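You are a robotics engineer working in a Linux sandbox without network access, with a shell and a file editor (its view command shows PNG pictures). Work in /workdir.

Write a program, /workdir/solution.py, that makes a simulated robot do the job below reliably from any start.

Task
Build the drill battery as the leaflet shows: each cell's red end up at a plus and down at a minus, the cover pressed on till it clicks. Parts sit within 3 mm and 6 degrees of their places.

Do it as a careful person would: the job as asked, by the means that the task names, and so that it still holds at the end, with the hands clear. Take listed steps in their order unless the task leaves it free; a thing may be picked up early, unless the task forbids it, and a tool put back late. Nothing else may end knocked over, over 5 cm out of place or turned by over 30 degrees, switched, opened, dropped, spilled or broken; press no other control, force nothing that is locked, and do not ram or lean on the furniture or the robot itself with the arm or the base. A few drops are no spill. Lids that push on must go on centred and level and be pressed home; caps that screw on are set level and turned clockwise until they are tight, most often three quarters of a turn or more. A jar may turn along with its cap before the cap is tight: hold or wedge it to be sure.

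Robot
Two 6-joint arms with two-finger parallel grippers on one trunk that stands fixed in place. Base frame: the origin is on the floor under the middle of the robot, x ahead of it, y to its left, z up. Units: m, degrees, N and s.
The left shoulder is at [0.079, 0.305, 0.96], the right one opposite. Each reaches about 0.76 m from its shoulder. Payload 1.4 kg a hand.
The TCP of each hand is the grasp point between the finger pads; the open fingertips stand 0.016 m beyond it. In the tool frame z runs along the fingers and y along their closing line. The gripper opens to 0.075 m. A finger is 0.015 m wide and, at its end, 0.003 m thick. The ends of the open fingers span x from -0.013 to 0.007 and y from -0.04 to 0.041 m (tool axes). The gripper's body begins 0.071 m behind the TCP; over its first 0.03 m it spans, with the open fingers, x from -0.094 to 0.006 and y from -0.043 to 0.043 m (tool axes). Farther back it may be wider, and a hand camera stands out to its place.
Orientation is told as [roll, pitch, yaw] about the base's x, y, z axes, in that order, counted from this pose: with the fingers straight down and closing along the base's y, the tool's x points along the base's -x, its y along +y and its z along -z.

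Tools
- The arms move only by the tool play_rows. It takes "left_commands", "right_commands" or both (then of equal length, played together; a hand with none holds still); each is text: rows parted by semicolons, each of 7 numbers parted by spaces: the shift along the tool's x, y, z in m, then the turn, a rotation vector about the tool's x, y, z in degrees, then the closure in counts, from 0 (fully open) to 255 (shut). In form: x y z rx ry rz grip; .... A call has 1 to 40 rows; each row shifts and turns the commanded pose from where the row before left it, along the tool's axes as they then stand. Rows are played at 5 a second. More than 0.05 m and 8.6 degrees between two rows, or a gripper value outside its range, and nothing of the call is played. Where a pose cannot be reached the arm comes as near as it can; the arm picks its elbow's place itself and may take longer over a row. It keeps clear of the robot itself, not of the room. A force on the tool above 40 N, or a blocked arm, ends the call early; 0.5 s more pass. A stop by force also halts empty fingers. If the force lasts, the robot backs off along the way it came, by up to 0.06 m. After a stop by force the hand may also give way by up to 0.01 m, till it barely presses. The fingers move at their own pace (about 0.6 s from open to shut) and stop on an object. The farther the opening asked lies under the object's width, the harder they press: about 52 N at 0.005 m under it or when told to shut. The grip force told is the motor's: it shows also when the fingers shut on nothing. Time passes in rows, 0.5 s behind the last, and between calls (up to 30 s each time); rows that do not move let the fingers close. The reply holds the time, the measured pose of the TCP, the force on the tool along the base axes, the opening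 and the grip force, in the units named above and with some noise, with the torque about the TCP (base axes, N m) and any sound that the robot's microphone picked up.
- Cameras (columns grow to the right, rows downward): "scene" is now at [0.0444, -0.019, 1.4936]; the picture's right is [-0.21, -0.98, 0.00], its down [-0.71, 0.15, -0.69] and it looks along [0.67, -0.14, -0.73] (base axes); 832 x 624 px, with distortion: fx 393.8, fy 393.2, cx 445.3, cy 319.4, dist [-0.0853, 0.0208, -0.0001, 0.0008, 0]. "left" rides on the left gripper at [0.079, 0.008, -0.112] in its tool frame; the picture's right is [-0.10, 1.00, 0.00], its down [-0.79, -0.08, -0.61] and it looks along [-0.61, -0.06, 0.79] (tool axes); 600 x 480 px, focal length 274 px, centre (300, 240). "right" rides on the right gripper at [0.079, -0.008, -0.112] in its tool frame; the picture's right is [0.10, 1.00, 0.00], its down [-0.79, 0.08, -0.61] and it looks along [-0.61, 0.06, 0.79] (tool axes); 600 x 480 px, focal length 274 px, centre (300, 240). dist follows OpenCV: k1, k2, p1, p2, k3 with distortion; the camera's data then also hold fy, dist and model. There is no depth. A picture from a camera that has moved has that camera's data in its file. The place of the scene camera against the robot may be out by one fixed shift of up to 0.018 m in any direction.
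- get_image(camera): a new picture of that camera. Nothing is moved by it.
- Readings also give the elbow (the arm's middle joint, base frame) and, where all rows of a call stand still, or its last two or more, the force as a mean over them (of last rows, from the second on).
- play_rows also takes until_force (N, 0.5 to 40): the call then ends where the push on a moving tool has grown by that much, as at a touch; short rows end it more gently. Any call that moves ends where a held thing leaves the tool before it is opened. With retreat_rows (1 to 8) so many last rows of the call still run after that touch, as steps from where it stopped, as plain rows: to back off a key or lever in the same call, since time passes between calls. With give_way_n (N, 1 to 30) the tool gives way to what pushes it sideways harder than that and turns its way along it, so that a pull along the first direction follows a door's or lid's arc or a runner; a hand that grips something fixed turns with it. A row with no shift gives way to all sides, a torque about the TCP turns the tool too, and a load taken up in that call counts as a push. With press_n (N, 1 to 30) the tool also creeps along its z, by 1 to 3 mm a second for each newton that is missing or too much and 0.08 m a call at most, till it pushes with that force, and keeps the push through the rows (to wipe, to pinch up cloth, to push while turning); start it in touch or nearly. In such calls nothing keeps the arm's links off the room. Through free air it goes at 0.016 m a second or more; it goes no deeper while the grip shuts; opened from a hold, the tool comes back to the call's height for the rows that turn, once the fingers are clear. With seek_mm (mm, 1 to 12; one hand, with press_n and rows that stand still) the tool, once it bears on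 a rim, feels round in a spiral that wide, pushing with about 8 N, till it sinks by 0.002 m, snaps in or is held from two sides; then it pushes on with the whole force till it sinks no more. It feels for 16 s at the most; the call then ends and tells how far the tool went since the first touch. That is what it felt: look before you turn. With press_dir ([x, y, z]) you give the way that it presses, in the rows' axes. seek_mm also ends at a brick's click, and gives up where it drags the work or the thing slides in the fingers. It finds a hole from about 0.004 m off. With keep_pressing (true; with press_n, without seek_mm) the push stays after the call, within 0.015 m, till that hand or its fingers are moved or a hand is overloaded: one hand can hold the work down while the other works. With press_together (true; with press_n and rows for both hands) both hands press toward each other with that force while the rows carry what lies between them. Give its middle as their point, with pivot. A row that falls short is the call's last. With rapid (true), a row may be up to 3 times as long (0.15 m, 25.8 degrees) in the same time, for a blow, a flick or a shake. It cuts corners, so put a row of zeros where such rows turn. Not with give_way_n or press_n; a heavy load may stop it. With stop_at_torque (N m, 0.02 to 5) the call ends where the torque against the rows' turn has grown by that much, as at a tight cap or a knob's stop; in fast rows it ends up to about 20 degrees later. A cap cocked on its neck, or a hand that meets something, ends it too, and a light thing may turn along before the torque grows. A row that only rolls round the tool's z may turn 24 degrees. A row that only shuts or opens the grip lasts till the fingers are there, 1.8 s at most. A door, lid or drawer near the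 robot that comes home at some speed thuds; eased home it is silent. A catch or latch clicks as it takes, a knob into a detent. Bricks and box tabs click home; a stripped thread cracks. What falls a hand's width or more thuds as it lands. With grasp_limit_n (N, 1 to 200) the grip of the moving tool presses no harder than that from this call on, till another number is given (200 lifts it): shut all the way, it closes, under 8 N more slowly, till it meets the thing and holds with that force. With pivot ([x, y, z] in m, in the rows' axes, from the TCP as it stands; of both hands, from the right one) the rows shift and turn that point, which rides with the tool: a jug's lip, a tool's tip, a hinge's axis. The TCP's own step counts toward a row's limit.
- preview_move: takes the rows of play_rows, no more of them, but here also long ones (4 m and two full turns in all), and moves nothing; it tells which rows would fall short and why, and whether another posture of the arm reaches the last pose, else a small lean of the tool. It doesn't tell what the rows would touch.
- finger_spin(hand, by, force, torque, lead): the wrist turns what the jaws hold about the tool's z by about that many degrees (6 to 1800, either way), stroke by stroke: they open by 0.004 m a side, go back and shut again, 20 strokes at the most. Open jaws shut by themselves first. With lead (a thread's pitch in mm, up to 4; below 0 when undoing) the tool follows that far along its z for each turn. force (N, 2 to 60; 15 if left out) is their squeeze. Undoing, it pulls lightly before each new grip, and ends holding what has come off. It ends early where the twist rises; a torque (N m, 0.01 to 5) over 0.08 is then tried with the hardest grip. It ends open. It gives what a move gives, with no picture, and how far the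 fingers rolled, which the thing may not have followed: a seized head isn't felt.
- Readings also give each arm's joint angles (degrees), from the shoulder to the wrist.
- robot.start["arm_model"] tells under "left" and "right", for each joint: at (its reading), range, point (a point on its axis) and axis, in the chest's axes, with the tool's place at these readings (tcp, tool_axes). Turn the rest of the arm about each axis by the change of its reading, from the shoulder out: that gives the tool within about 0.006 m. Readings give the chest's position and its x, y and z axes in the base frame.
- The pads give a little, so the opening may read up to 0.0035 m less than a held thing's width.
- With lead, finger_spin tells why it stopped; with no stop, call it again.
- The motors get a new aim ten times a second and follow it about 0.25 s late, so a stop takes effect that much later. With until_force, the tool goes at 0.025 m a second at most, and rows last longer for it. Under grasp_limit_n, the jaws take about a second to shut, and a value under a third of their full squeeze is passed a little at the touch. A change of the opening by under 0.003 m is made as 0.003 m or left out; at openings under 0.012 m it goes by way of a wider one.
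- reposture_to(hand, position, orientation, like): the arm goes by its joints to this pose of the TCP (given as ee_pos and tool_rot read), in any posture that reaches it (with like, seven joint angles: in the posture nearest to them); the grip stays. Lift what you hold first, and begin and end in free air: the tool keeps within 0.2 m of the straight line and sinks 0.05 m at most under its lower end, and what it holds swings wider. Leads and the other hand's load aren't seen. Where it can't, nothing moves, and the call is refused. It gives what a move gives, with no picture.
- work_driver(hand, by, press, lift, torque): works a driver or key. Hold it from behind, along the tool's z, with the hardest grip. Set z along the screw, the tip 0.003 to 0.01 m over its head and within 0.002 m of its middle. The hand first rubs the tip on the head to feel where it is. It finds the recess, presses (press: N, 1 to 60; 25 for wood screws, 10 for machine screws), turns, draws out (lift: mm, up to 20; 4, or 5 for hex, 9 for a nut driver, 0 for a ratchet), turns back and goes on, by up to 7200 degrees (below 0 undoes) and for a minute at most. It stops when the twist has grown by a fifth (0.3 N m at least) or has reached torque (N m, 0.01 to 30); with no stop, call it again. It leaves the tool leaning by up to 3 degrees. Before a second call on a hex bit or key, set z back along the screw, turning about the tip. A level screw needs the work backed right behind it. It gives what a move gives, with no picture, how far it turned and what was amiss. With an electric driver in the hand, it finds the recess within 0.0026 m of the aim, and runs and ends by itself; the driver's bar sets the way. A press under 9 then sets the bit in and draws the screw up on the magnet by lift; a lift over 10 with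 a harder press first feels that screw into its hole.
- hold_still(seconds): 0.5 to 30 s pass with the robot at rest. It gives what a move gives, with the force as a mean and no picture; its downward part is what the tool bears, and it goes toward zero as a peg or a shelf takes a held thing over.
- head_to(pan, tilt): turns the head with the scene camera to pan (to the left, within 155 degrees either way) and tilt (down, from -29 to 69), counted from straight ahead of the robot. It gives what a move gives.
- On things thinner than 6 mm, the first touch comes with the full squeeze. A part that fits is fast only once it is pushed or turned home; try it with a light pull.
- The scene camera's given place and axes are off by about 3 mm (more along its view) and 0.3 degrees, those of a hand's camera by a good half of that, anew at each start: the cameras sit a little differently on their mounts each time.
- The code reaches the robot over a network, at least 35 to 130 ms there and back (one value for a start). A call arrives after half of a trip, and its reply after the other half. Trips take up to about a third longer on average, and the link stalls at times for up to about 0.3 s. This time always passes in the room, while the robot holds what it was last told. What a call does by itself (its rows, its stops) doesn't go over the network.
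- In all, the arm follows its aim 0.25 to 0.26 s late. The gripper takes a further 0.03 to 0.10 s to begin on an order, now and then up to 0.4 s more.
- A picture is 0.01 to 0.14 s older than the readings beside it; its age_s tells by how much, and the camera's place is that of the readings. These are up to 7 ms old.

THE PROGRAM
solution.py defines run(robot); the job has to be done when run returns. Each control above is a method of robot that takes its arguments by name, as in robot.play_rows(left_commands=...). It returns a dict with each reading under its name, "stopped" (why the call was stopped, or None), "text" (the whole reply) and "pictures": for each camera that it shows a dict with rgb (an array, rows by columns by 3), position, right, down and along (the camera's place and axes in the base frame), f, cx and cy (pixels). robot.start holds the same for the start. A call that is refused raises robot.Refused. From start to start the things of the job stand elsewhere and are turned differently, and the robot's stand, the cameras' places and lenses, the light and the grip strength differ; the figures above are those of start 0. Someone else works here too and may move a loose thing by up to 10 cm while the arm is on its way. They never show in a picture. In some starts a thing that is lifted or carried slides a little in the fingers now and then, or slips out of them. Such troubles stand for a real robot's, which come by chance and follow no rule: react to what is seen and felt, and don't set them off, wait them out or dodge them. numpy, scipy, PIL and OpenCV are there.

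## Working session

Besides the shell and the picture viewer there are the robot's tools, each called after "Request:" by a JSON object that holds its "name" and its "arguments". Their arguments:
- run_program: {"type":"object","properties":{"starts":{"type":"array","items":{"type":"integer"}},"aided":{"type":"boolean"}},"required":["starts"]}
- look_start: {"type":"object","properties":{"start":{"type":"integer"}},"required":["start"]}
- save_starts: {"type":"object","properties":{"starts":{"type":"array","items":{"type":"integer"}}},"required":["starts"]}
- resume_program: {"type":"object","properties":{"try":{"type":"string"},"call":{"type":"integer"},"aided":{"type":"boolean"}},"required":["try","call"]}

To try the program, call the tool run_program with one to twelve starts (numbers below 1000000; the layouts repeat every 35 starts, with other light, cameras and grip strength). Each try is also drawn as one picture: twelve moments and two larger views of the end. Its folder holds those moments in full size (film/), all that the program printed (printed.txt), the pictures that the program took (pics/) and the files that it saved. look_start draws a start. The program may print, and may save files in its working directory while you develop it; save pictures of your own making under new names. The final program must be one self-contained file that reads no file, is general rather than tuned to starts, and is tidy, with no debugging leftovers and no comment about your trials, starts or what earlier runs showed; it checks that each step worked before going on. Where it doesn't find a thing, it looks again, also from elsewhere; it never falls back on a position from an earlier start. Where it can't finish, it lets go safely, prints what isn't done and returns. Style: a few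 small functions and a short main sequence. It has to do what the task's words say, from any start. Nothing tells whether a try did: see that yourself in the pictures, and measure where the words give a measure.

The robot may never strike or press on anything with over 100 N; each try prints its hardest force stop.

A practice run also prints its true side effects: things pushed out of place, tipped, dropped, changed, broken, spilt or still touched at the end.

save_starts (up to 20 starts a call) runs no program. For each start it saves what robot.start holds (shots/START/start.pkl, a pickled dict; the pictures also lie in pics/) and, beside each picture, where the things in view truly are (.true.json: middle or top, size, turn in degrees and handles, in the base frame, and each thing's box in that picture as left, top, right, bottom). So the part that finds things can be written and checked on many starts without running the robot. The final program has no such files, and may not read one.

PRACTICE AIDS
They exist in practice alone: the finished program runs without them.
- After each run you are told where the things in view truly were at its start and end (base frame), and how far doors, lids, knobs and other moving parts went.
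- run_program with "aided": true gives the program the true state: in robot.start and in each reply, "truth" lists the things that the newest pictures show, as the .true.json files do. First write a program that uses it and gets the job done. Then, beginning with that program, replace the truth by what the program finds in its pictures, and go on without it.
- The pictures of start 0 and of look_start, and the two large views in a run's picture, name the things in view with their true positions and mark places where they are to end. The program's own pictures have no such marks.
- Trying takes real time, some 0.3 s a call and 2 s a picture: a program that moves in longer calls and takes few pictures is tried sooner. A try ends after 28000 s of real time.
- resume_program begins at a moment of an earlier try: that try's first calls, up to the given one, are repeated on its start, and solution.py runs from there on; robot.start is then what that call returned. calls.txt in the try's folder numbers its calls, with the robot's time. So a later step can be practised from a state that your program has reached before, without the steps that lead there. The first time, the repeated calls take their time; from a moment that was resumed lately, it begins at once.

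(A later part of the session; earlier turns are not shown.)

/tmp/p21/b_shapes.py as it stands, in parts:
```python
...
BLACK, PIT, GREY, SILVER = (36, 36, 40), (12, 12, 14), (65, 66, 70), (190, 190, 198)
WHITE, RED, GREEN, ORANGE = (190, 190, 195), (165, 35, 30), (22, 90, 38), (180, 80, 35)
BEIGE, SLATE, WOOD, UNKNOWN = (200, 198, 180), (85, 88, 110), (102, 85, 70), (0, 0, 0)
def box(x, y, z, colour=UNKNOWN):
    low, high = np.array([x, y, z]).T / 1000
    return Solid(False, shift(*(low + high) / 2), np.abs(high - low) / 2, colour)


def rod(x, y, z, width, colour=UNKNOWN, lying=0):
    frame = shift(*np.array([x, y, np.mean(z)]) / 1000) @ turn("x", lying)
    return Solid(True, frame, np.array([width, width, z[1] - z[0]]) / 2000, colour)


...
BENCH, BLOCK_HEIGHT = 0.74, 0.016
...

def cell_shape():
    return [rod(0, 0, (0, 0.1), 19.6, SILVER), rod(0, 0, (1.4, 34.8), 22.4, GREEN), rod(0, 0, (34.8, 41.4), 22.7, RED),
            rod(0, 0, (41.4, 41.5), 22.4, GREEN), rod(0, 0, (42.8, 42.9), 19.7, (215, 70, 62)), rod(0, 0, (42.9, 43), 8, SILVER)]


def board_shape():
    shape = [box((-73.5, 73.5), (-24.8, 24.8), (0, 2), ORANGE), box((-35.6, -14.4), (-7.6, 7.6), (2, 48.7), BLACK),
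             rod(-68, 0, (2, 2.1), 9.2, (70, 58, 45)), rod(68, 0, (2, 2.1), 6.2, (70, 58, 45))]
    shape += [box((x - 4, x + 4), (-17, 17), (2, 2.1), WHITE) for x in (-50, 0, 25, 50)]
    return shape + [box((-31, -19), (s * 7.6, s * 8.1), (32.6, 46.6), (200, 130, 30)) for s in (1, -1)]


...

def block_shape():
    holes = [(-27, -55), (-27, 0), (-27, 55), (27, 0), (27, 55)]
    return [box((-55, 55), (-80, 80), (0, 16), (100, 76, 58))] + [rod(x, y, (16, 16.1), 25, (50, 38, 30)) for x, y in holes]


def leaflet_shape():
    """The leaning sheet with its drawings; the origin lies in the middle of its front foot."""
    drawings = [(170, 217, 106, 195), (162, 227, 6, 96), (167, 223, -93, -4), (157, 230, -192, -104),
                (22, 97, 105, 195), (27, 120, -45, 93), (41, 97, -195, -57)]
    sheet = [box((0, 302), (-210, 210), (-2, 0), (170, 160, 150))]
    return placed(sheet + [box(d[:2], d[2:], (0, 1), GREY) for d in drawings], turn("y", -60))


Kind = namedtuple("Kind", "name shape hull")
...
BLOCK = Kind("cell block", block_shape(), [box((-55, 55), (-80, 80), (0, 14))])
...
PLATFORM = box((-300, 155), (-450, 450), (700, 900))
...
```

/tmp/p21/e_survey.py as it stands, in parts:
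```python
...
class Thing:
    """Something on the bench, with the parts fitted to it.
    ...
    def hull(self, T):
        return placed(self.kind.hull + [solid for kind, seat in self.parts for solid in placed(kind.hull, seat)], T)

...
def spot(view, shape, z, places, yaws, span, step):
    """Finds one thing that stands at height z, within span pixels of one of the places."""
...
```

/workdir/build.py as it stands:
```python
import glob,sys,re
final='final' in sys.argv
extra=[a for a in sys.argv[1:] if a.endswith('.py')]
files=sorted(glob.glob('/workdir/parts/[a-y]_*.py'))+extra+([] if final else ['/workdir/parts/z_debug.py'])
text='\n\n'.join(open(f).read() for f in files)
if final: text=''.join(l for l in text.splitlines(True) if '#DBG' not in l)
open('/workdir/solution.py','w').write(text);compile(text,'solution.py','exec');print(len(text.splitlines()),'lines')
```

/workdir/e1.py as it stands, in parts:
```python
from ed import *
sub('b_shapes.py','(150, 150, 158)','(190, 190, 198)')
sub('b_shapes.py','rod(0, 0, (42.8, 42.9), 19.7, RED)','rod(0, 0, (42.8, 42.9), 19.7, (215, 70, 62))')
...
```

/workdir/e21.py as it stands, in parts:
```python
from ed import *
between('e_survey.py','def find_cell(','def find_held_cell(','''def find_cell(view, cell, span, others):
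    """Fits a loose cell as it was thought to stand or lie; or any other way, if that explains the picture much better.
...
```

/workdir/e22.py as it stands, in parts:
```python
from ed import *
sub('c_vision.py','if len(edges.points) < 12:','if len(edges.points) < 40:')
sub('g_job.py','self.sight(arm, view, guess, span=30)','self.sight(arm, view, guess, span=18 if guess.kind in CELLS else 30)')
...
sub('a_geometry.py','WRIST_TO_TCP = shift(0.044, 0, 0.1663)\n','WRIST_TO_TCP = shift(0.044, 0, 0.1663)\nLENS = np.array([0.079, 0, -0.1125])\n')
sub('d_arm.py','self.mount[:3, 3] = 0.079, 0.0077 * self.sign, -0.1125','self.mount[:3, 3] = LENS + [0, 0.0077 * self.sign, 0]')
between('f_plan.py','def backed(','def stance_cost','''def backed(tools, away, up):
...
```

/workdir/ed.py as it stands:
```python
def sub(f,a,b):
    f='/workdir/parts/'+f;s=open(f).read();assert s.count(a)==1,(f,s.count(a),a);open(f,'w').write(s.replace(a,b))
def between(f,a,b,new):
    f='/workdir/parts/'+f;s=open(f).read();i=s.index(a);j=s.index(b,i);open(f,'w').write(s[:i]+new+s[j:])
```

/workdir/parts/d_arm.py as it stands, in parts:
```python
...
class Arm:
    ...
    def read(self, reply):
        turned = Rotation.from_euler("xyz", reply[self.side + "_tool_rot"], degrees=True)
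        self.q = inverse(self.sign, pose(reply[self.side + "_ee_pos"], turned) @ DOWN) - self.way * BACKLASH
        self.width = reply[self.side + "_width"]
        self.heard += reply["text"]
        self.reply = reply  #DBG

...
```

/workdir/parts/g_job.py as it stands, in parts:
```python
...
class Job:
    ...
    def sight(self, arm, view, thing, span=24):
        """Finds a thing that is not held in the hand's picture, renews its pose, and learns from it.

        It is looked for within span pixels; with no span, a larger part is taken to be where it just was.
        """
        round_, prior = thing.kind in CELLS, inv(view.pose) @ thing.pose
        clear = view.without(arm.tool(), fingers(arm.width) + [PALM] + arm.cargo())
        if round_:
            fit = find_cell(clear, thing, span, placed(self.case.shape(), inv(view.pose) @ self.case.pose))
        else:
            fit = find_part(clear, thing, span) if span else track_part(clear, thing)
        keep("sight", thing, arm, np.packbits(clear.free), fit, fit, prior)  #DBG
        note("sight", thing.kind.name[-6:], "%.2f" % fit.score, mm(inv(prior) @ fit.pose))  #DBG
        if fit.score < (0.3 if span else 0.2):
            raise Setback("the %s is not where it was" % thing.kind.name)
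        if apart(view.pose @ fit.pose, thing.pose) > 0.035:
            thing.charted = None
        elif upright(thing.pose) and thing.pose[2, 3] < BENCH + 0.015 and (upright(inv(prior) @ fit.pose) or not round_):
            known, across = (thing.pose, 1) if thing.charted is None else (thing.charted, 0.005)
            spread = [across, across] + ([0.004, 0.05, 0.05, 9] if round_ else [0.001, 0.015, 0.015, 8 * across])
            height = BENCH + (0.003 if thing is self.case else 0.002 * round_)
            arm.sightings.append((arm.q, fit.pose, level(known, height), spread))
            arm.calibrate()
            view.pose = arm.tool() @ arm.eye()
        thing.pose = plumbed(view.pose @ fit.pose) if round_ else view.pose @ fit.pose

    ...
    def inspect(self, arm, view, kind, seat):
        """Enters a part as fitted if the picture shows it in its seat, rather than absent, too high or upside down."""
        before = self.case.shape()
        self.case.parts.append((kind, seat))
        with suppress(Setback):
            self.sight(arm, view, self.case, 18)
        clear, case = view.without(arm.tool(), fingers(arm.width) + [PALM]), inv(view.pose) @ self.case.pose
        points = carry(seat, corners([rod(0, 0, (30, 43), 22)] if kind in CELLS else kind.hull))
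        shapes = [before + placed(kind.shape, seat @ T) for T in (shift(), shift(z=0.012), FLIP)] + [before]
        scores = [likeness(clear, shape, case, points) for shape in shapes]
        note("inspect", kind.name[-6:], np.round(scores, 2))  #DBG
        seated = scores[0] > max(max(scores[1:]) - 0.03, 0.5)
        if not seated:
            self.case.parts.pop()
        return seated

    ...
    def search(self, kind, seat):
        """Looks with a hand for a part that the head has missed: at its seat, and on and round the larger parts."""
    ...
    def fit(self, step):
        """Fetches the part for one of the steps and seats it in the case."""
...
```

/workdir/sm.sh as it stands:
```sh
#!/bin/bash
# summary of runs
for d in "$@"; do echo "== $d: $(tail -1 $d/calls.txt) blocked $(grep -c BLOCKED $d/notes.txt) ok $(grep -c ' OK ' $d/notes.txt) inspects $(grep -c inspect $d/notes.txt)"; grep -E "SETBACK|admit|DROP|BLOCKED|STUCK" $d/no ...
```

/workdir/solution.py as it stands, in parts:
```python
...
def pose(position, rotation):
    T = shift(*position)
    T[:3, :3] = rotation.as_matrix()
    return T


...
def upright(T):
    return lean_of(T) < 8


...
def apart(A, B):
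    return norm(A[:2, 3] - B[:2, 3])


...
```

```bash
cd /workdir && grep -h inspect runs/02[345]_*/notes.txt | sed 's/.*inspect//' | python -c "
import sys,re,numpy as np
rows=[]
for l in sys.stdin:
    m=re.search(r'\[(.*)\]',l);v=np.array(m.group(1).split(),float)
    if len(v)==4: rows.append((l.split('[')[0].strip(),v))
print(len(rows))
for k,v in rows:
    d=v[0]-v[1:].max()
    if -0.15<d<0.12: print(k,v,round(d,2))
"
```

```text
227
end up [ 0.71  0.17  0.64 -0.01] 0.07
end up [0.69 0.27 0.62 0.39] 0.07
end up [0.65 0.25 0.59 0.52] 0.06
end up [0.62 0.13 0.6  0.41] 0.02
end up [0.57 0.23 0.57 0.51] 0.0
end up [0.81 0.38 0.73 0.4 ] 0.08
d down [0.14 0.09 0.01 0.1 ] 0.04
end up [0.78 0.28 0.69 0.2 ] 0.09
end up [0.82 0.32 0.71 0.39] 0.11
d down [0.32 0.28 0.32 0.42] -0.1
d down [0.31 0.22 0.36 0.4 ] -0.09
d down [0.36 0.45 0.13 0.33] -0.09
d down [-0.02 -0.   -0.26 -0.15] -0.02
end up [0.72 0.37 0.59 0.7 ] 0.02
end up [0.66 0.34 0.53 0.65] 0.01
end up [0.79 0.28 0.71 0.38] 0.08
d down [0.33 0.36 0.05 0.27] -0.03
end up [0.65 0.3  0.63 0.19] 0.02
end up [0.68 0.27 0.6  0.4 ] 0.08
end up [0.69 0.27 0.63 0.54] 0.06
end up [0.64 0.25 0.6  0.57] 0.04
end up [0.71 0.28 0.55 0.7 ] 0.01
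end up [0.76 0.28 0.69 0.32] 0.07
d down [0.3  0.36 0.14 0.09] -0.06
d down [0.29 0.35 0.15 0.1 ] -0.06
d down [0.15 0.22 0.05 0.14] -0.07
d down [0.15 0.23 0.03 0.13] -0.08
d down [0.3  0.24 0.36 0.4 ] -0.1
end up [0.86 0.36 0.8  0.5 ] 0.06
end up [0.83 0.4  0.76 0.53] 0.07
end up [0.82 0.33 0.71 0.27] 0.11
end up [0.03 0.01 0.   0.11] -0.08
d down [0.88 0.9  0.74 0.48] -0.02
```

```bash
cd /workdir && grep -E "inspect.*(0.72 0.37 0.59|0.66 0.34 0.53|0.71 0.28 0.55|0.57 0.23 0.57|0.88 0.9 )" -B3 -A2 runs/02[345]_*/notes.txt | cut -c1-190; grep -h inspect runs/02[345]_*/notes.txt | grep "end up" | sed 's/.*inspect//' | python -c "
import sys,re,numpy as np
for l in sys.stdin:
    m=re.search(r'\[(.*)\]',l);v=np.array(m.group(1).split(),float)
    if len(v)==4 and v[0]<v.max(): print(v)
"
```

```text
runs/023_start11/notes.txt-[301 505] edge 0.0258 OK [-3.1  0.5 16.6  0.2  0.6 -0.6] [0.5, -0.4, 3.5]
runs/023_start11/notes.txt-[304 507] rough 0.72
runs/023_start11/notes.txt-[304 507] sight case 0.58 [-0.4 -0.1 -0.5  0.1  0.   0.1]
runs/023_start11/notes.txt:[304 507] inspect end up [0.57 0.23 0.57 0.51]
runs/023_start11/notes.txt-[304 507] == take link board left cost 0.9 0.021 tilt 5 [428.3 218.2 740.   -0.   -0.  -93.4] [429.3 101.2 743.    0.    0.  150. ]
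runs/023_start11/notes.txt-[304 507] travel left arch 0 gap 0.028 [ 8. 33. 93. 50. 90.  7.]
--
runs/023_start19/notes.txt-[498 1097] edge 0.0258 OK [-3.4  0.4 15.3  0.3  1.4 -2.5] [1.0, -1.1, 2.8]
runs/023_start19/notes.txt-[501 1100] rough 0.82
runs/023_start19/notes.txt-[501 1100] sight case 0.55 [-0.4 -0.2  0.1 -0.1  0.1 -0.1]
runs/023_start19/notes.txt:[501 1100] inspect end up [0.72 0.37 0.59 0.7 ]
runs/023_start19/notes.txt-[501 1100] == take cell with its red end down right cost 2.1 0.022 tilt 30 [ 505.  -216.7  741.5    0.3   -0.8  -46.5] [ 459.  -177.6  763.3   -0.2    0.4   71.8]
runs/023_start19/notes.txt-[501 1100] travel left arch 0 gap 0.029 [-50.  -5. 103.  72.  90.   0.]
--
runs/023_start19/notes.txt-[549 1195] edge 0.0258 OK [-2.5  1.2 14.2 -0.1  0.9  0.7] [0.4, -2.3, 2.9]
runs/023_start19/notes.txt-[552 1198] rough 0.80
runs/023_start19/notes.txt-[552 1198] sight case 0.53 [ 0.2 -0.3 -0.8  0.   0.   0.1]
runs/023_start19/notes.txt:[552 1198] inspect end up [0.66 0.34 0.53 0.65]
runs/023_start19/notes.txt-[552 1198] == take cell with its red end down left cost 5.3 0.043 tilt 90 [364.  -95.  751.6 -98.9 -41.3  91. ] [526.  -18.5 754.2 -81.5 -79.3 109.4]
runs/023_start19/notes.txt-[552 1198] travel left arch 3 gap 0.038 [ 46.  38.  96.  20.  61. -41.]
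--
runs/024_start42/notes.txt-[310 529] edge 0.0258 OK [-1.8  1.4 15.9  0.2  0.3  0.7] [-0.4, -1.9, 4.1]
runs/024_start42/notes.txt-[313 531] rough 0.82
runs/024_start42/notes.txt-[313 531] sight case 0.51 [ 0.2  1.2  0.4  0.2  0.  -0.1]
runs/024_start42/notes.txt:[313 531] inspect end up [0.71 0.28 0.55 0.7 ]
runs/024_start42/notes.txt-[313 531] == take link board left cost 0.7 0.021 tilt 20 [329.7 165.2 740.    0.    0.  111.7] [437.8 -35.1 789.5   0.1   0.1   0.3]
runs/024_start42/notes.txt-[313 531] travel left arch 0 gap 0.033 [ 30.  12. 123.  33. 105.  53.]
--
runs/025_start53/notes.txt-[374 962] wide 0.5991938187503318 0.6011352793946518 [-1.5  2.8 -0.2  0.1  0.6  0.2]
runs/025_start53/notes.txt-[374 962] rough 0.60
runs/025_start53/notes.txt-[374 962] sight case 0.54 [-1.   0.6 -0.1 -0.3  0.1 -1.1]
runs/025_start53/notes.txt:[374 962] inspect d down [0.88 0.9  0.74 0.48]
runs/025_start53/notes.txt-[374 962] SETBACK the cell with its red end down does not sit in its place
runs/025_start53/notes.txt-[376 967] travel right arch 0 gap 0.064 [-50.  -5. 103.  72.  90.   0.]
[0.22 0.29 0.57 0.6 ]
[0.18 0.17 0.43 0.52]
[0.19 0.18 0.43 0.51]
[ 0.21 -0.    0.42  0.24]
[0.08 0.06 0.1  0.54]
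[-0.03 -0.13 -0.15  0.55]
[0.12 0.2  0.08 0.83]
[0.14 0.21 0.11 0.83]
[0.14 0.11 0.02 0.73]
[0.18 0.32 0.37 0.03]
[0.03 0.01 0.   0.11]
```

```bash
cd /workdir && sed -i 's/max(max(scores\[1:\]) - 0.03, 0.5)/max(max(scores[1:]) - 0.05, 0.5)/' parts/g_job.py && (python t18.py > v/o0.txt 2>&1 & (python t54.py 0; python t54.py 1) > v/o1.txt 2>&1; wait); cut -c1-260 v/o0.txt; grep -E "FAIL|^\[" v/o1.txt | cut -c1-200
```

```text
0: (3s) | r0.8/20/76  r0.6/20/73  r0.7/25/73  r1.0/30/73  r1.0/30/77  l3.3/50/61  r2.0/35/97  l2.0/40/62  l1.8/35/58  l2.3/45/83  l2.4/50/58  r0.7/25/84  5s
1: r1.2/15/78  -> [467.   2.]  (4s) | r0.5/10/72  r0.4/15/71  r0.5/20/70  r0.6/25/70  r0.8/25/64  l1.4/25/60  l1.4/20/62  l1.4/20/66  l1.4/20/70  l2.5/40/99  l0.7/25/73  r0.9/25/77  7s
2: l1.3/25/70  -> [479. -40.]  (4s) | r0.6/15/71  r0.6/15/68  r0.6/15/65  l0.6/20/64  l0.8/15/65  r1.8/40/107  r1.5/20/69  l1.7/25/59  l1.5/20/59  l1.7/30/88  r0.6/20/77  r0.6/25/86  7s
3: r1.5/35/92  -> [ 547. -120.]  (2s) | r0.4/15/74  r0.4/15/67  r0.4/20/66  r0.5/25/65  r0.9/30/66  l2.5/50/57  r2.4/45/108  l1.1/40/86  -> [509. -33.]  r1.7/30/80  l0.5/20/62  -> [510.  21.]  r1.7/30/70  l2.6/55/104  -> [509. -33.]  r1.9/30/58  r1.0/25/65  r1
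4: (4s) | r0.3/10/88  r0.4/15/88  r0.4/15/83  r0.5/20/82  r0.9/20/72  l1.4/20/62  l1.8/30/77  l1.8/35/75  r1.8/30/109  l3.2/50/83  l1.8/40/57  r0.5/15/92  7s
5: (8s) | l0.3/10/78  l0.4/15/77  l0.4/15/67  l0.4/20/66  r0.8/5/82  r1.1/25/105  r1.2/20/99  r1.2/20/103  r1.2/20/105  l2.5/45/99  l1.4/-5/80  r0.6/15/88  12s
6: r1.3/25/70  -> [470.  -7.]  (5s) | l0.3/15/72  l0.5/20/69  l0.5/20/60  l0.7/30/68  r1.0/20/62  r1.1/25/79  r1.3/20/72  r1.3/20/77  r1.4/25/86  l1.7/30/73  l0.7/20/67  r0.8/30/83  8s
7: l0.9/10/84  -> [443.   3.]  (5s) | r0.3/10/73  l0.4/15/80  l0.4/15/72  l0.5/20/72  l0.8/20/65  r1.3/25/83  r1.4/15/81  r1.4/15/73  r1.4/20/74  l3.3/50/107  l0.6/15/73  r0.7/20/79  9s
8: r0.8/10/76  -> [463. -59.]  (6s) | l0.4/20/70  l0.6/25/65  r0.7/15/65  r0.7/10/65  r0.9/10/68  r1.1/25/92  r1.2/20/86  l1.5/20/58  r1.5/25/97  l1.8/35/68  r0.6/20/80  r0.6/25/88  9s
9: r0.9/15/78  -> [487.  -3.]  (5s) | r0.3/15/70  l0.5/15/63  l0.5/20/62  l0.6/25/61  l0.9/30/66  l1.5/30/88  r1.4/20/77  r1.4/20/68  r1.6/20/57  r1.7/25/57  l0.8/25/68  r1.0/30/75  9s
10: l1.0/15/67  -> [515.  42.]  (3s) | l0.4/20/65  l0.7/25/64  l0.8/25/58  l1.0/30/61  r1.2/30/58  r1.5/35/62  r1.6/30/59  l1.8/35/93  r1.4/25/63  r3.0/35/88  l0.7/25/73  l0.9/30/82  6s
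11: r1.1/20/61  -> [520. -77.]  (2s) | r0.7/20/66  r0.8/20/64  r0.8/20/63  l1.0/35/63  r0.9/25/64  r2.0/45/106  l2.1/40/55  l1.9/35/55  l1.8/35/66  l1.9/35/75  l0.7/10/69  -> [430.  43.]  r0.6/25/78  r0.8/30/87  5s
13: l1.6/30/60  -> [473.  93.]  (4s) | l0.5/15/69  l0.5/15/75  l0.5/10/75  l0.5/15/87  l1.1/30/105  r1.4/30/67  r1.8/35/70  l1.7/25/93  r1.8/35/59  l2.4/45/127  l0.6/20/75  l0.7/25/83  7s
14: r0.8/10/111  -> [ 374. -127.]  (7s) | l0.3/15/69  l0.5/20/67  r0.5/5/102  r0.6/5/104  r0.8/5/106  r1.1/25/125  r1.2/20/120  l1.5/20/61  r1.3/20/124  l2.9/50/87  r0.4/10/103  r0.6/5/98  12s
15: (12s) | l0.5/15/79  l0.5/10/80  l0.4/10/89  l0.5/15/103  r0.8/20/67  r1.2/15/64  r1.4/20/69  r1.5/20/66  r1.5/20/62  l1.5/15/107  l1.1/-10/86  l1.4/0/82  17s
17: l1.8/40/62  -> [536. 101.]  (3s) | l0.3/15/75  l0.4/15/64  l0.5/20/62  l0.6/25/61  l1.7/45/78  r2.0/40/54  r2.5/45/53  l1.9/35/91  r2.4/45/55  r6.6/60/114  -> [500.  14.]  l1.7/30/63  l1.3/-5/65  l1.3/35/72  8s
18: l0.9/10/104  -> [394.  37.]  (10s) | r0.3/10/76  l0.4/10/96  l0.4/10/89  l0.4/15/88  l0.7/20/89  l1.1/10/96  r1.4/15/85  r1.4/15/79  r1.4/15/71  r1.4/20/72  l0.7/0/80  l1.0/10/92  14s
19: r0.9/15/106  -> [ 487. -141.]  (5s) | r0.3/10/93  r0.4/15/92  r0.4/15/83  r0.9/35/105  r0.7/20/72  l1.8/40/61  r1.8/30/107  l2.5/45/55  r1.9/35/97  l1.9/50/109  -> [452. -56.]  r1.4/20/66  r0.6/5/80  r0.9/5/83  11s
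0 in 6 [ 25.  -12.4  25.5]: FAIL unreachable 4s
[(('beside', 1), 5), (('in', 0), 1), (('in', 1), 4), (('lean', 1), 10), (('lie', 1), 5)]
[(('beside', 1), 5), (('in', 1), 5), (('lean', 1), 10), (('lie', 1), 5)]
```

```bash
cd /workdir && python build.py final && wc solution.py && awk 'length>120{print FILENAME": "FNR": "length": "$0}' solution.py
```

```text
1432 lines
 1432  9048 70669 solution.py
solution.py: 192: 129:             rod(0, 0, (41.4, 41.5), 22.4, GREEN), rod(0, 0, (42.8, 42.9), 19.7, (215, 70, 62)), rod(0, 0, (42.9, 43), 8, SILVER)]
solution.py: 209: 124:     return [box((-55, 55), (-80, 80), (0, 16), (100, 76, 58))] + [rod(x, y, (16, 16.1), 25, (50, 38, 30)) for x, y in holes]
solution.py: 229: 121: MAT = Kind("mat", [box((-75, 75), (-130, 130), (0, 3), (70, 95, 120)), box((-100, 100), (-150, 150), (-1, 0), WOOD)], [])
solution.py: 427: 124:     rgb, free = (cv2.resize(a, None, fx=1 / step, fy=1 / step, interpolation=cv2.INTER_AREA) for a in (view.rgb, view.free))
solution.py: 613: 121:         """Bears down with force newtons on a point fixed to the tool, by offsetting the soft joints' aims; eases off."""
solution.py: 727: 128:     blocks = [Thing(BLOCK, spot(view, BLOCK.shape, BENCH, [(x, y + side)], (-15, 0, 15), 40, 2).pose) for side in (-0.26, 0.26)]
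solution.py: 1005: 121:         return [PLATFORM] + [solid for thing in self.things if thing not in left_out for solid in thing.hull(thing.pose)]
solution.py: 1086: 121:         elif upright(thing.pose) and thing.pose[2, 3] < BENCH + 0.015 and (upright(inv(prior) @ fit.pose) or not round_):
```

```bash
cd /workdir && cat > e23.py <<'EOF'
from ed import *
between('b_shapes.py','def cell_shape():','def board_shape','''def cell_shape():
    return [rod(0, 0, (0, 0.1), 19.6, SILVER), rod(0, 0, (1.4, 34.8), 22.4, GREEN),
            rod(0, 0, (34.8, 41.4), 22.7, RED), rod(0, 0, (41.4, 41.5), 22.4, GREEN),
            rod(0, 0, (42.8, 42.9), 19.7, (215, 70, 62)), rod(0, 0, (42.9, 43), 8, SILVER)]


''')
between('b_shapes.py','def block_shape():','def leaflet_shape','''def block_shape():
    holes = [rod(x, y, (16, 16.1), 25, (50, 38, 30)) for x, y in ((-27, -55), (-27, 0), (-27, 55), (27, 0), (27, 55))]
    return [box((-55, 55), (-80, 80), (0, 16), (100, 76, 58))] + holes


''')
sub('b_shapes.py','''MAT = Kind("mat", [box((-75, 75), (-130, 130), (0, 3), (70, 95, 120)), box((-100, 100), (-150, 150), (-1, 0), WOOD)], [])''',
'''MAT = Kind("mat",
           [box((-75, 75), (-130, 130), (0, 3), (70, 95, 120)), box((-100, 100), (-150, 150), (-1, 0), WOOD)], [])''')
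sub('c_vision.py','''    rgb, free = (cv2.resize(a, None, fx=1 / step, fy=1 / step, interpolation=cv2.INTER_AREA) for a in (view.rgb, view.free))
''','''    rgb, free = (cv2.resize(image, None, fx=1 / step, fy=1 / step, interpolation=cv2.INTER_AREA)
                 for image in (view.rgb, view.free))
''')
sub('d_arm.py','''"""Bears down with force newtons on a point fixed to the tool, by offsetting the soft joints' aims; eases off."""''',
'''"""Bears down on a point fixed to the tool by offsetting the soft joints' aims, and eases off again."""''')
sub('e_survey.py','''    blocks = [Thing(BLOCK, spot(view, BLOCK.shape, BENCH, [(x, y + side)], (-15, 0, 15), 40, 2).pose) for side in (-0.26, 0.26)]
''','''    blocks = [Thing(BLOCK, spot(view, BLOCK.shape, BENCH, [(x, y + side)], (-15, 0, 15), 40, 2).pose)
              for side in (-0.26, 0.26)]
''')
sub('g_job.py','''        return [PLATFORM] + [solid for thing in self.things if thing not in left_out for solid in thing.hull(thing.pose)]
''','''        return sum((thing.hull(thing.pose) for thing in self.things if thing not in left_out), [PLATFORM])
''')
sub('g_job.py','''        if apart(view.pose @ fit.pose, thing.pose) > 0.035:
            thing.charted = None
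        elif upright(thing.pose) and thing.pose[2, 3] < BENCH + 0.015 and (upright(inv(prior) @ fit.pose) or not round_):
''','''        standing = upright(thing.pose) and (upright(inv(prior) @ fit.pose) or not round_)
        if apart(view.pose @ fit.pose, thing.pose) > 0.035:
            thing.charted = None
        elif standing and thing.pose[2, 3] < BENCH + 0.015:
''')
EOF
python e23.py; python build.py final; awk 'length>120{print FILENAME": "FNR": "length": "$0}' solution.py; mkdir -p old/v21 && cp parts/*.py old/v21/ && python build.py x_drop2.py && python -c "import ast;ast.parse(open('solution.py').read())"
```

```text
1437 lines
1529 lines
```

Request:
{"name": "run_program", "arguments": {"starts": [75,84,85,88,82,87], "aided": true}}

```text
start 75: the program ran to its end; ended at 1932 s after 690 calls; force stops 0; side effects: none; picture: runs/026_start75/film.png
truly, at the start (base frame, m): battery case middle [0.399, -0.048, 0.771], turned -69.0 degrees; battery cell middle [0.459, 0.275, 0.761], turned 66.0 degrees; battery cell middle [0.371, 0.16, 0.765], turned 91.0 degrees; battery cell middle [0.372, 0.105, 0.765], turned 91.0 degrees; battery cell middle [0.507, 0.183, 0.761], turned -108.0 degrees; battery cell middle [0.595, 0.132, 0.761], turned -128.0 degrees; battery cell middle [0.423, -0.293, 0.765], turned 81.0 degrees; battery cell middle [0.414, -0.347, 0.765], turned 81.0 degrees; battery cell middle [0.406, -0.402, 0.765], turned 81.0 degrees; battery cell middle [0.482, -0.302, 0.765], turned 81.0 degrees; battery cell middle [0.474, -0.356, 0.765], turned 81.0 degrees; link board middle [0.265, 0.15, 0.765], turned 120.0 degrees; battery cover middle [0.298, -0.314, 0.77], turned -79.0 degrees; hand crank middle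 [0.44, 0.561, 0.79], turned 90.0 degrees; cell block middle [0.444, -0.352, 0.748], turned -99.0 degrees; cell block middle [0.401, 0.161, 0.748], turned -89.0 degrees
truly, at the end (base frame, m): battery case middle [0.401, -0.047, 0.771], turned -70.0 degrees; battery cell middle [0.403, -0.019, 0.768], turned -2.0 degrees; battery cell middle [0.412, -0.043, 0.768], turned 54.0 degrees; battery cell middle [0.395, 0.004, 0.768], turned 77.0 degrees; battery cell middle [0.447, -0.037, 0.764], turned -178.0 degrees; battery cell middle [0.371, -0.005, 0.768], turned -166.0 degrees; battery cell middle [0.381, -0.028, 0.768], turned 150.0 degrees; battery cell middle [0.421, -0.066, 0.768], turned -149.0 degrees; battery cell middle [0.398, -0.075, 0.768], turned -159.0 degrees; battery cell middle [0.43, -0.09, 0.768], turned 148.0 degrees; battery cell middle [0.389, -0.051, 0.768], turned 146.0 degrees; link board middle [0.265, 0.15, 0.765], turned 120.0 degrees; battery cover middle [0.298, -0.314, 0.77], turned -79.0 degrees; small grindstone middle [0.34, 0.625, 0.748], turned -90.0 degrees; hand crank middle [0.44, 0.561, 0.79], turned 90.0 degrees; punch box middle [0.18, -0.69, 0.748], turned -4.0 degrees
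Stopped because no cell with its red end up is found. Still to be fitted: {'cell with its red end up': 1, 'link board': 1, 'cover': 1}.

start 84: the program ran to its end; ended at 1264 s after 438 calls; force stops 0; side effects: none; picture: runs/026_start84/film.png
truly, at the start (base frame, m): battery case middle [0.433, -0.066, 0.771], turned -118.0 degrees; battery cell middle [0.291, 0.1, 0.761], turned -24.0 degrees; battery cell middle [0.375, 0.13, 0.765], turned 90.0 degrees; battery cell middle [0.375, 0.075, 0.765], turned 90.0 degrees; battery cell middle [0.328, 0.249, 0.761], turned 71.0 degrees; battery cell middle [0.651, 0.094, 0.761], turned -45.0 degrees; battery cell middle [0.367, -0.351, 0.765], turned 93.0 degrees; battery cell middle [0.37, -0.406, 0.765], turned 93.0 degrees; battery cell middle [0.373, -0.461, 0.765], turned 93.0 degrees; battery cell middle [0.427, -0.348, 0.765], turned 93.0 degrees; battery cell middle [0.488, -0.312, 0.761], turned -7.0 degrees; link board middle [0.283, -0.146, 0.765], turned -75.0 degrees; battery cover middle [0.274, -0.349, 0.77], turned -93.0 degrees; cell block middle [0.4, -0.404, 0.748], turned -87.0 degrees; cell block middle [0.405, 0.13, 0.748], turned -90.0 degrees; leaflet middle [0.627, -0.16, 0.873], turned -90.0 degrees
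truly, at the end (base frame, m): battery case middle [0.365, -0.147, 0.771], turned -89.0 degrees; battery cell middle [0.346, -0.04, 0.754], turned 2.0 degrees; battery cell middle [0.352, -0.122, 0.768], turned -132.0 degrees; battery cell middle [0.376, -0.097, 0.768], turned 80.0 degrees; battery cell middle [0.351, -0.097, 0.768], turned 43.0 degrees; battery cell middle [0.651, 0.094, 0.761], turned -45.0 degrees; battery cell middle [0.377, -0.147, 0.768], turned -176.0 degrees; battery cell middle [0.378, -0.171, 0.768], turned -157.0 degrees; battery cell middle [0.379, -0.197, 0.768], turned -159.0 degrees; battery cell middle [0.253, -0.217, 0.751], turned 149.0 degrees; battery cell middle [0.376, -0.121, 0.768], turned 82.0 degrees; link board middle [0.284, -0.146, 0.765], turned -74.0 degrees; battery cover middle [0.274, -0.349, 0.77], turned -93.0 degrees; small grindstone middle [0.34, 0.625, 0.748], turned -90.0 degrees; hand crank middle [0.44, 0.561, 0.79], turned 90.0 degrees; cell block middle [0.399, -0.404, 0.748], turned -87.0 degrees
Stopped because the cell with its red end up is not where it was. Still to be fitted: {'cell with its red end up': 2, 'cell with its red end down': 1, 'link board': 1, 'cover': 1}.

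start 85: the program ran to its end; ended at 1355 s after 590 calls; force stops 0; side effects: none; picture: runs/026_start85/film.png
truly, at the start (base frame, m): battery case middle [0.409, 0.051, 0.771], turned 124.0 degrees; battery cell middle [0.274, 0.321, 0.761], turned 57.0 degrees; battery cell middle [0.375, 0.23, 0.765], turned 90.0 degrees; battery cell middle [0.375, 0.175, 0.765], turned 90.0 degrees; battery cell middle [0.327, 0.344, 0.761], turned -27.0 degrees; battery cell middle [0.539, 0.307, 0.761], turned -80.0 degrees; battery cell middle [0.383, -0.191, 0.765], turned 92.0 degrees; battery cell middle [0.385, -0.246, 0.765], turned 92.0 degrees; battery cell middle [0.386, -0.301, 0.765], turned 92.0 degrees; battery cell middle [0.443, -0.189, 0.765], turned 92.0 degrees; link board middle [0.254, 0.098, 0.765], turned -86.0 degrees; battery cover middle [0.287, -0.139, 0.77], turned -78.0 degrees; cell block middle [0.415, -0.245, 0.748], turned -88.0 degrees; cell block middle [0.405, 0.23, 0.748], turned -90.0 degrees; hand crank middle [0.44, 0.661, 0.79], turned 90.0 degrees; small grindstone middle [0.34, 0.725, 0.748], turned -90.0 degrees
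truly, at the end (base frame, m): battery case middle [0.394, -0.04, 0.771], turned 47.0 degrees; battery cell middle [0.403, -0.049, 0.768], turned 13.0 degrees; battery cell middle [0.42, -0.031, 0.768], turned 15.0 degrees; battery cell middle [0.384, -0.032, 0.768], turned 135.0 degrees; battery cell middle [0.402, -0.014, 0.768], turned 9.0 degrees; battery cell middle [0.369, -0.086, 0.768], turned -123.0 degrees; battery cell middle [0.386, -0.067, 0.768], turned -143.0 degrees; battery cell middle [0.437, -0.012, 0.768], turned 9.0 degrees; battery cell middle [0.351, -0.068, 0.768], turned -160.0 degrees; battery cell middle [0.419, 0.005, 0.768], turned 124.0 degrees; battery cell middle [0.368, -0.05, 0.768], turned -91.0 degrees; link board middle [0.395, -0.041, 0.815], turned 47.0 degrees; battery cover middle [0.394, -0.04, 0.796], turned 47.0 degrees; punch box middle [0.18, -0.59, 0.748], turned -4.0 degrees; brown mailer left inner wall middle [0.198, -0.692, 0.741], turned to -0.0 degrees (shut 90.0, open 0.0); brown mailer left wall top middle [0.198, -0.724, 0.741], turned to -0.0 degrees (shut 90.0, open 0.0)
truly, parts that move: brown mailer left front ear turns from 90 (shut) to 0 (open) degrees: -0 at the start, -0 to -0 on the way, -0 at the end; brown mailer left inner wall turns from 90 (shut) to 0 (open) degrees: -0 at the start, -0 to -0 on the way, -0 at the end; brown mailer left wall top turns from 90 (shut) to 0 (open) degrees: -0 at the start, -0 to -0 on the way, -0 at the end

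start 88: the program ran to its end; ended at 808 s after 416 calls; force stops 0; side effects: none; picture: runs/026_start88/film.png
truly, at the start (base frame, m): battery case middle [0.384, -0.053, 0.771], turned -85.0 degrees; battery cell middle [0.371, 0.359, 0.761], turned 129.0 degrees; battery cell middle [0.341, 0.225, 0.765], turned 82.0 degrees; battery cell middle [0.333, 0.171, 0.765], turned 82.0 degrees; battery cell middle [0.457, 0.35, 0.761], turned -77.0 degrees; battery cell middle [0.486, 0.177, 0.761], turned 93.0 degrees; battery cell middle [0.414, -0.244, 0.765], turned 89.0 degrees; battery cell middle [0.329, -0.288, 0.761], turned -131.0 degrees; battery cell middle [0.412, -0.354, 0.765], turned 89.0 degrees; battery cell middle [0.474, -0.244, 0.765], turned 89.0 degrees; battery cell middle [0.473, -0.299, 0.765], turned 89.0 degrees; link board middle [0.256, 0.268, 0.765], turned 92.0 degrees; battery cover middle [0.271, -0.092, 0.77], turned 111.0 degrees; cell block middle [0.371, 0.221, 0.748], turned -98.0 degrees; cell block middle [0.443, -0.299, 0.748], turned -91.0 degrees; hand crank middle [0.44, 0.661, 0.79], turned 90.0 degrees
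truly, at the end (base frame, m): battery case middle [0.385, 0.046, 0.771], turned -27.0 degrees; link board middle [0.386, 0.046, 0.815], turned -27.0 degrees; battery cover middle [0.385, 0.046, 0.796], turned -27.0 degrees; punch box middle [0.18, -0.59, 0.748], turned -4.0 degrees; brown mailer left inner wall middle [0.198, -0.692, 0.741], turned to -0.0 degrees (shut 90.0, open 0.0); hand crank middle [0.44, 0.661, 0.79], turned 90.0 degrees; brown mailer left wall top middle [0.198, -0.724, 0.741], turned to -0.0 degrees (shut 90.0, open 0.0); small grindstone middle [0.34, 0.725, 0.748], turned -90.0 degrees; brown mailer left outer wall middle [0.198, -0.757, 0.741], turned to -0.0 degrees (shut 90.0, open 0.0); cell block middle [0.441, -0.299, 0.748], turned -90.0 degrees; tool rest middle [0.44, 0.742, 0.786], turned -90.0 degrees; brown mailer left back ear middle [0.273, -0.77, 0.741], turned to 0.0 degrees (shut 90.0, open 0.0); brown mailer left front ear middle [0.123, -0.77, 0.741], turned to -0.0 degrees (shut 90.0, open 0.0); cell block middle [0.372, 0.22, 0.748], turned -98.0 degrees; brown mailer left lid wing middle [0.35, -0.777, 0.741], turned to 0.0 degrees (shut 90.0, open 0.0); peg block middle [0.44, 0.75, 0.758], turned -90.0 degrees
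truly, parts that move: brown mailer left inner wall turns from 90 (shut) to 0 (open) degrees: -0 at the start, -0 to -0 on the way, -0 at the end; brown mailer left wall top turns from 90 (shut) to 0 (open) degrees: -0 at the start, -0 to -0 on the way, -0 at the end; brown mailer left outer wall turns from 90 (shut) to 0 (open) degrees: -0 at the start, -0 to -0 on the way, -0 at the end; brown mailer left back ear turns from 90 (shut) to 0 (open) degrees: 0 at the start, 0 to 0 on the way, 0 at the end; brown mailer left front ear turns from 90 (shut) to 0 (open) degrees: -0 at the start, -0 to -0 on the way, -0 at the end; brown mailer left lid wing turns from 90 (shut) to 0 (open) degrees: 0 at the start, 0 to 0 on the way, 0 at the end

start 82: the program ran to its end; ended at 1582 s after 641 calls; force stops 0; side effects: none; picture: runs/026_start82/film.png
truly, at the start (base frame, m): battery case middle [0.446, -0.071, 0.771], turned -13.0 degrees; battery cell middle [0.44, 0.308, 0.761], turned -37.0 degrees; battery cell middle [0.467, 0.173, 0.765], turned 94.0 degrees; battery cell middle [0.471, 0.118, 0.765], turned 94.0 degrees; battery cell middle [0.371, 0.309, 0.761], turned 40.0 degrees; battery cell middle [0.639, 0.181, 0.761], turned -122.0 degrees; battery cell middle [0.465, -0.303, 0.765], turned 89.0 degrees; battery cell middle [0.464, -0.358, 0.765], turned 89.0 degrees; battery cell middle [0.463, -0.413, 0.765], turned 89.0 degrees; battery cell middle [0.525, -0.305, 0.765], turned 89.0 degrees; battery cell middle [0.511, -0.242, 0.761], turned -16.0 degrees; link board middle [0.381, 0.157, 0.765], turned -78.0 degrees; battery cover middle [0.355, -0.233, 0.77], turned 90.0 degrees; cell block middle [0.494, -0.359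, 0.748], turned -91.0 degrees; cell block middle [0.497, 0.175, 0.748], turned -86.0 degrees; small grindstone middle [0.44, 0.675, 0.748], turned -90.0 degrees
truly, at the end (base frame, m): battery case middle [0.489, -0.095, 0.771], turned 2.0 degrees; battery cell middle [0.439, -0.109, 0.768], turned -112.0 degrees; battery cell middle [0.489, -0.083, 0.768], turned 104.0 degrees; battery cell middle [0.539, -0.08, 0.768], turned 4.0 degrees; battery cell middle [0.49, -0.107, 0.768], turned -63.0 degrees; battery cell middle [0.515, -0.106, 0.768], turned 151.0 degrees; battery cell middle [0.439, -0.084, 0.768], turned 122.0 degrees; battery cell middle [0.463, -0.084, 0.768], turned 105.0 degrees; battery cell middle [0.539, -0.105, 0.768], turned 47.0 degrees; battery cell middle [0.464, -0.108, 0.768], turned -52.0 degrees; battery cell middle [0.513, -0.081, 0.768], turned -14.0 degrees; link board middle [0.489, -0.095, 0.815], turned 2.0 degrees; battery cover middle [0.489, -0.095, 0.796], turned 2.0 degrees; punch box middle [0.28, -0.64, 0.748], turned -4.0 degrees; brown mailer left inner wall middle [0.298, -0.742, 0.741], turned to -0.0 degrees (shut 90.0, open 0.0); brown mailer left wall top middle [0.298, -0.774, 0.741], turned to -0.0 degrees (shut 90.0, open 0.0)
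truly, parts that move: brown mailer left inner wall turns from 90 (shut) to 0 (open) degrees: -0 at the start, -0 to -0 on the way, -0 at the end; brown mailer left wall top turns from 90 (shut) to 0 (open) degrees: -0 at the start, -0 to -0 on the way, -0 at the end

start 87: the program ran to its end; ended at 1539 s after 698 calls; force stops 0; side effects: none; picture: runs/026_start87/film.png
truly, at the start (base frame, m): battery case middle [0.537, 0.024, 0.771], turned -164.0 degrees; battery cell middle [0.398, 0.379, 0.761], turned 107.0 degrees; battery cell middle [0.515, 0.285, 0.765], turned 90.0 degrees; battery cell middle [0.515, 0.23, 0.765], turned 90.0 degrees; battery cell middle [0.559, 0.425, 0.761], turned 179.0 degrees; battery cell middle [0.657, 0.389, 0.761], turned 35.0 degrees; battery cell middle [0.519, -0.154, 0.765], turned 90.0 degrees; battery cell middle [0.519, -0.209, 0.765], turned 90.0 degrees; battery cell middle [0.519, -0.264, 0.765], turned 90.0 degrees; battery cell middle [0.579, -0.154, 0.765], turned 90.0 degrees; battery cell middle [0.778, -0.197, 0.761], turned -113.0 degrees; link board middle [0.421, 0.245, 0.765], turned 77.0 degrees; battery cover middle [0.418, -0.164, 0.77], turned -99.0 degrees; punch box middle [0.33, -0.54, 0.748], turned -4.0 degrees; brown mailer left inner wall middle [0.348, -0.642, 0.741], turned to -0.0 degrees (shut 90.0, open 0.0); brown mailer left wall top middle [0.348, -0.674, 0.741], turned to -0.0 degrees (shut 90.0, open 0.0)
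truly, at the end (base frame, m): battery case middle [0.539, 0.096, 0.771], turned -45.0 degrees; link board middle [0.539, 0.097, 0.815], turned -45.0 degrees; battery cover middle [0.539, 0.096, 0.796], turned -45.0 degrees; punch box middle [0.33, -0.54, 0.748], turned -4.0 degrees; brown mailer left inner wall middle [0.348, -0.642, 0.741], turned to -0.0 degrees (shut 90.0, open 0.0); brown mailer left wall top middle [0.348, -0.674, 0.741], turned to -0.0 degrees (shut 90.0, open 0.0); brown mailer left front ear middle [0.273, -0.72, 0.741], turned to -0.0 degrees (shut 90.0, open 0.0); brown mailer left outer wall middle [0.348, -0.707, 0.741], turned to -0.0 degrees (shut 90.0, open 0.0); brown mailer left back ear middle [0.423, -0.72, 0.741], turned to 0.0 degrees (shut 90.0, open 0.0); brown mailer front wall middle [0.271, -0.815, 0.741], turned to 0.0 degrees (shut 90.0, open 0.0); brown mailer middle [0.348, -0.815, 0.741], turned -90.0 degrees
truly, parts that move: brown mailer left inner wall turns from 90 (shut) to 0 (open) degrees: -0 at the start, -0 to -0 on the way, -0 at the end; brown mailer left wall top turns from 90 (shut) to 0 (open) degrees: -0 at the start, -0 to -0 on the way, -0 at the end; brown mailer left back ear turns from 90 (shut) to 0 (open) degrees: 0 at the start, 0 to 0 on the way, 0 at the end; brown mailer left front ear turns from 90 (shut) to 0 (open) degrees: -0 at the start, -0 to -0 on the way, -0 at the end; brown mailer left outer wall turns from 90 (shut) to 0 (open) degrees: -0 at the start, -0 to -0 on the way, -0 at the end; brown mailer front wall turns from 90 (shut) to 0 (open) degrees: 0 at the start, 0 to 0 on the way, 0 at the end
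```

```bash
cd /workdir; N=60 ./sm.sh runs/026_start75 runs/026_start84
```

```text
== runs/026_start75: 690 1931.6 s get_image blocked 0 ok 18 inspects 25
[100 171] DROP cell with its red end up 8 12 [425.1 -57.7 819.7   0.   -0.4 -69.6] 0.0
[100 171] SETBACK the left arm dropped it
[114 221] admit cell with its red end up [449.1 -25.3 745.    0.    0.   -0. ] 0.03526232500110535
[124 240] DROP cell with its red end up 19 22 [427.  -53.4 819.5   0.9  -0.4 -54.1] 0.0
[124 240] SETBACK the right arm dropped it
[138 290] admit cell with its red end up [414.5 -58.  769.9 -28.4  50.6  -5.9] 0.027646658977109707
[146 320] admit cell with its red end up [ 413.1 -338.9  746.8    0.     0.    -0. ] 0.007759887299794654
[161 355] SETBACK the left arm stopped in row 6 (left hand): the held thing left the tool; the commanded pose is now the measured one
[175 407] admit cell with its red end up [447.8 -26.7 744.3   0.    0.   -0. ] 0.03373615512206316
[208 470] DROP cell with its red end down 22 25 [429.4 -77.6 816.1   0.4   0.6  96.8] 0.0
[208 470] SETBACK the right arm dropped it
[230 551] admit cell with its red end down [ 407.3 -287.6  758.7    0.     0.     0. ] 0.025812107165807334
[363 794] SETBACK the cell with its red end down is not where it was
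[392 915] SETBACK the fingers do not get down to the cell with its red end down
[481 1148] SETBACK no cell with its red end up is found
[503 1233] SETBACK no cell with its red end up is found
[525 1317] SETBACK no cell with its red end up is found
[547 1404] SETBACK no cell with its red end up is found
[569 1488] SETBACK no cell with its red end up is found
[591 1568] SETBACK no cell with its red end up is found
[613 1649] SETBACK no cell with its red end up is found
[635 1731] SETBACK no cell with its red end up is found
[657 1812] SETBACK no cell with its red end up is found
[679 1893] SETBACK no cell with its red end up is found
Stopped because no cell with its red end up is found. Still to be fitted: {'cell with its red end up': 1, 'link board': 1, 'cover': 1}.
== runs/026_start84: 438 1263.5 s get_image blocked 0 ok 14 inspects 8
[43 116] SETBACK the case is not where it was
[183 365] DROP cell with its red end up 8 12 [ 350.6 -110.7  812.7   -1.3   -0.3   47.8] 0.0
[183 365] SETBACK the right arm dropped it
[226 450] DROP cell with its red end down 13 18 [ 351.2 -147.7  820.5    0.4    0.1  -59. ] 0.0
[226 450] SETBACK the right arm dropped it
[240 504] SETBACK the cell with its red end down is not where it was
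[248 538] SETBACK the cell with its red end down is not where it was
[268 597] DROP cell with its red end down 18 24 [ 355.2 -130.8  814.8    0.     0.    31.7] 0.0
[268 597] SETBACK the right arm dropped it
[282 668] admit cell with its red end down [ 356.  -138.4  764.7   87.3  -30.    39.7] 0.019524398428754274
[282 668] admit cell with its red end down [347.  -34.1 751.2  71.9 -66.2  67.6] 0.015333777907632198
[325 816] SETBACK the cell with its red end down is not where it was
[357 896] SETBACK the cell with its red end up is not where it was
[365 929] SETBACK the cell with its red end up is not where it was
[375 975] SETBACK the cell with its red end up is not where it was
[383 1013] SETBACK the cell with its red end up is not where it was
[391 1050] SETBACK the cell with its red end up is not where it was
[399 1087] SETBACK the cell with its red end up is not where it was
[407 1124] SETBACK the cell with its red end up is not where it was
[415 1160] SETBACK the cell with its red end up is not where it was
[423 1199] SETBACK the cell with its red end up is not where it was
[433 1251] SETBACK the cell with its red end up is not where it was
Stopped because the cell with its red end up is not where it was. Still to be fitted: {'cell with its red end up': 2, 'cell with its red end down': 1, 'link board': 1, 'cover': 1}.
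```

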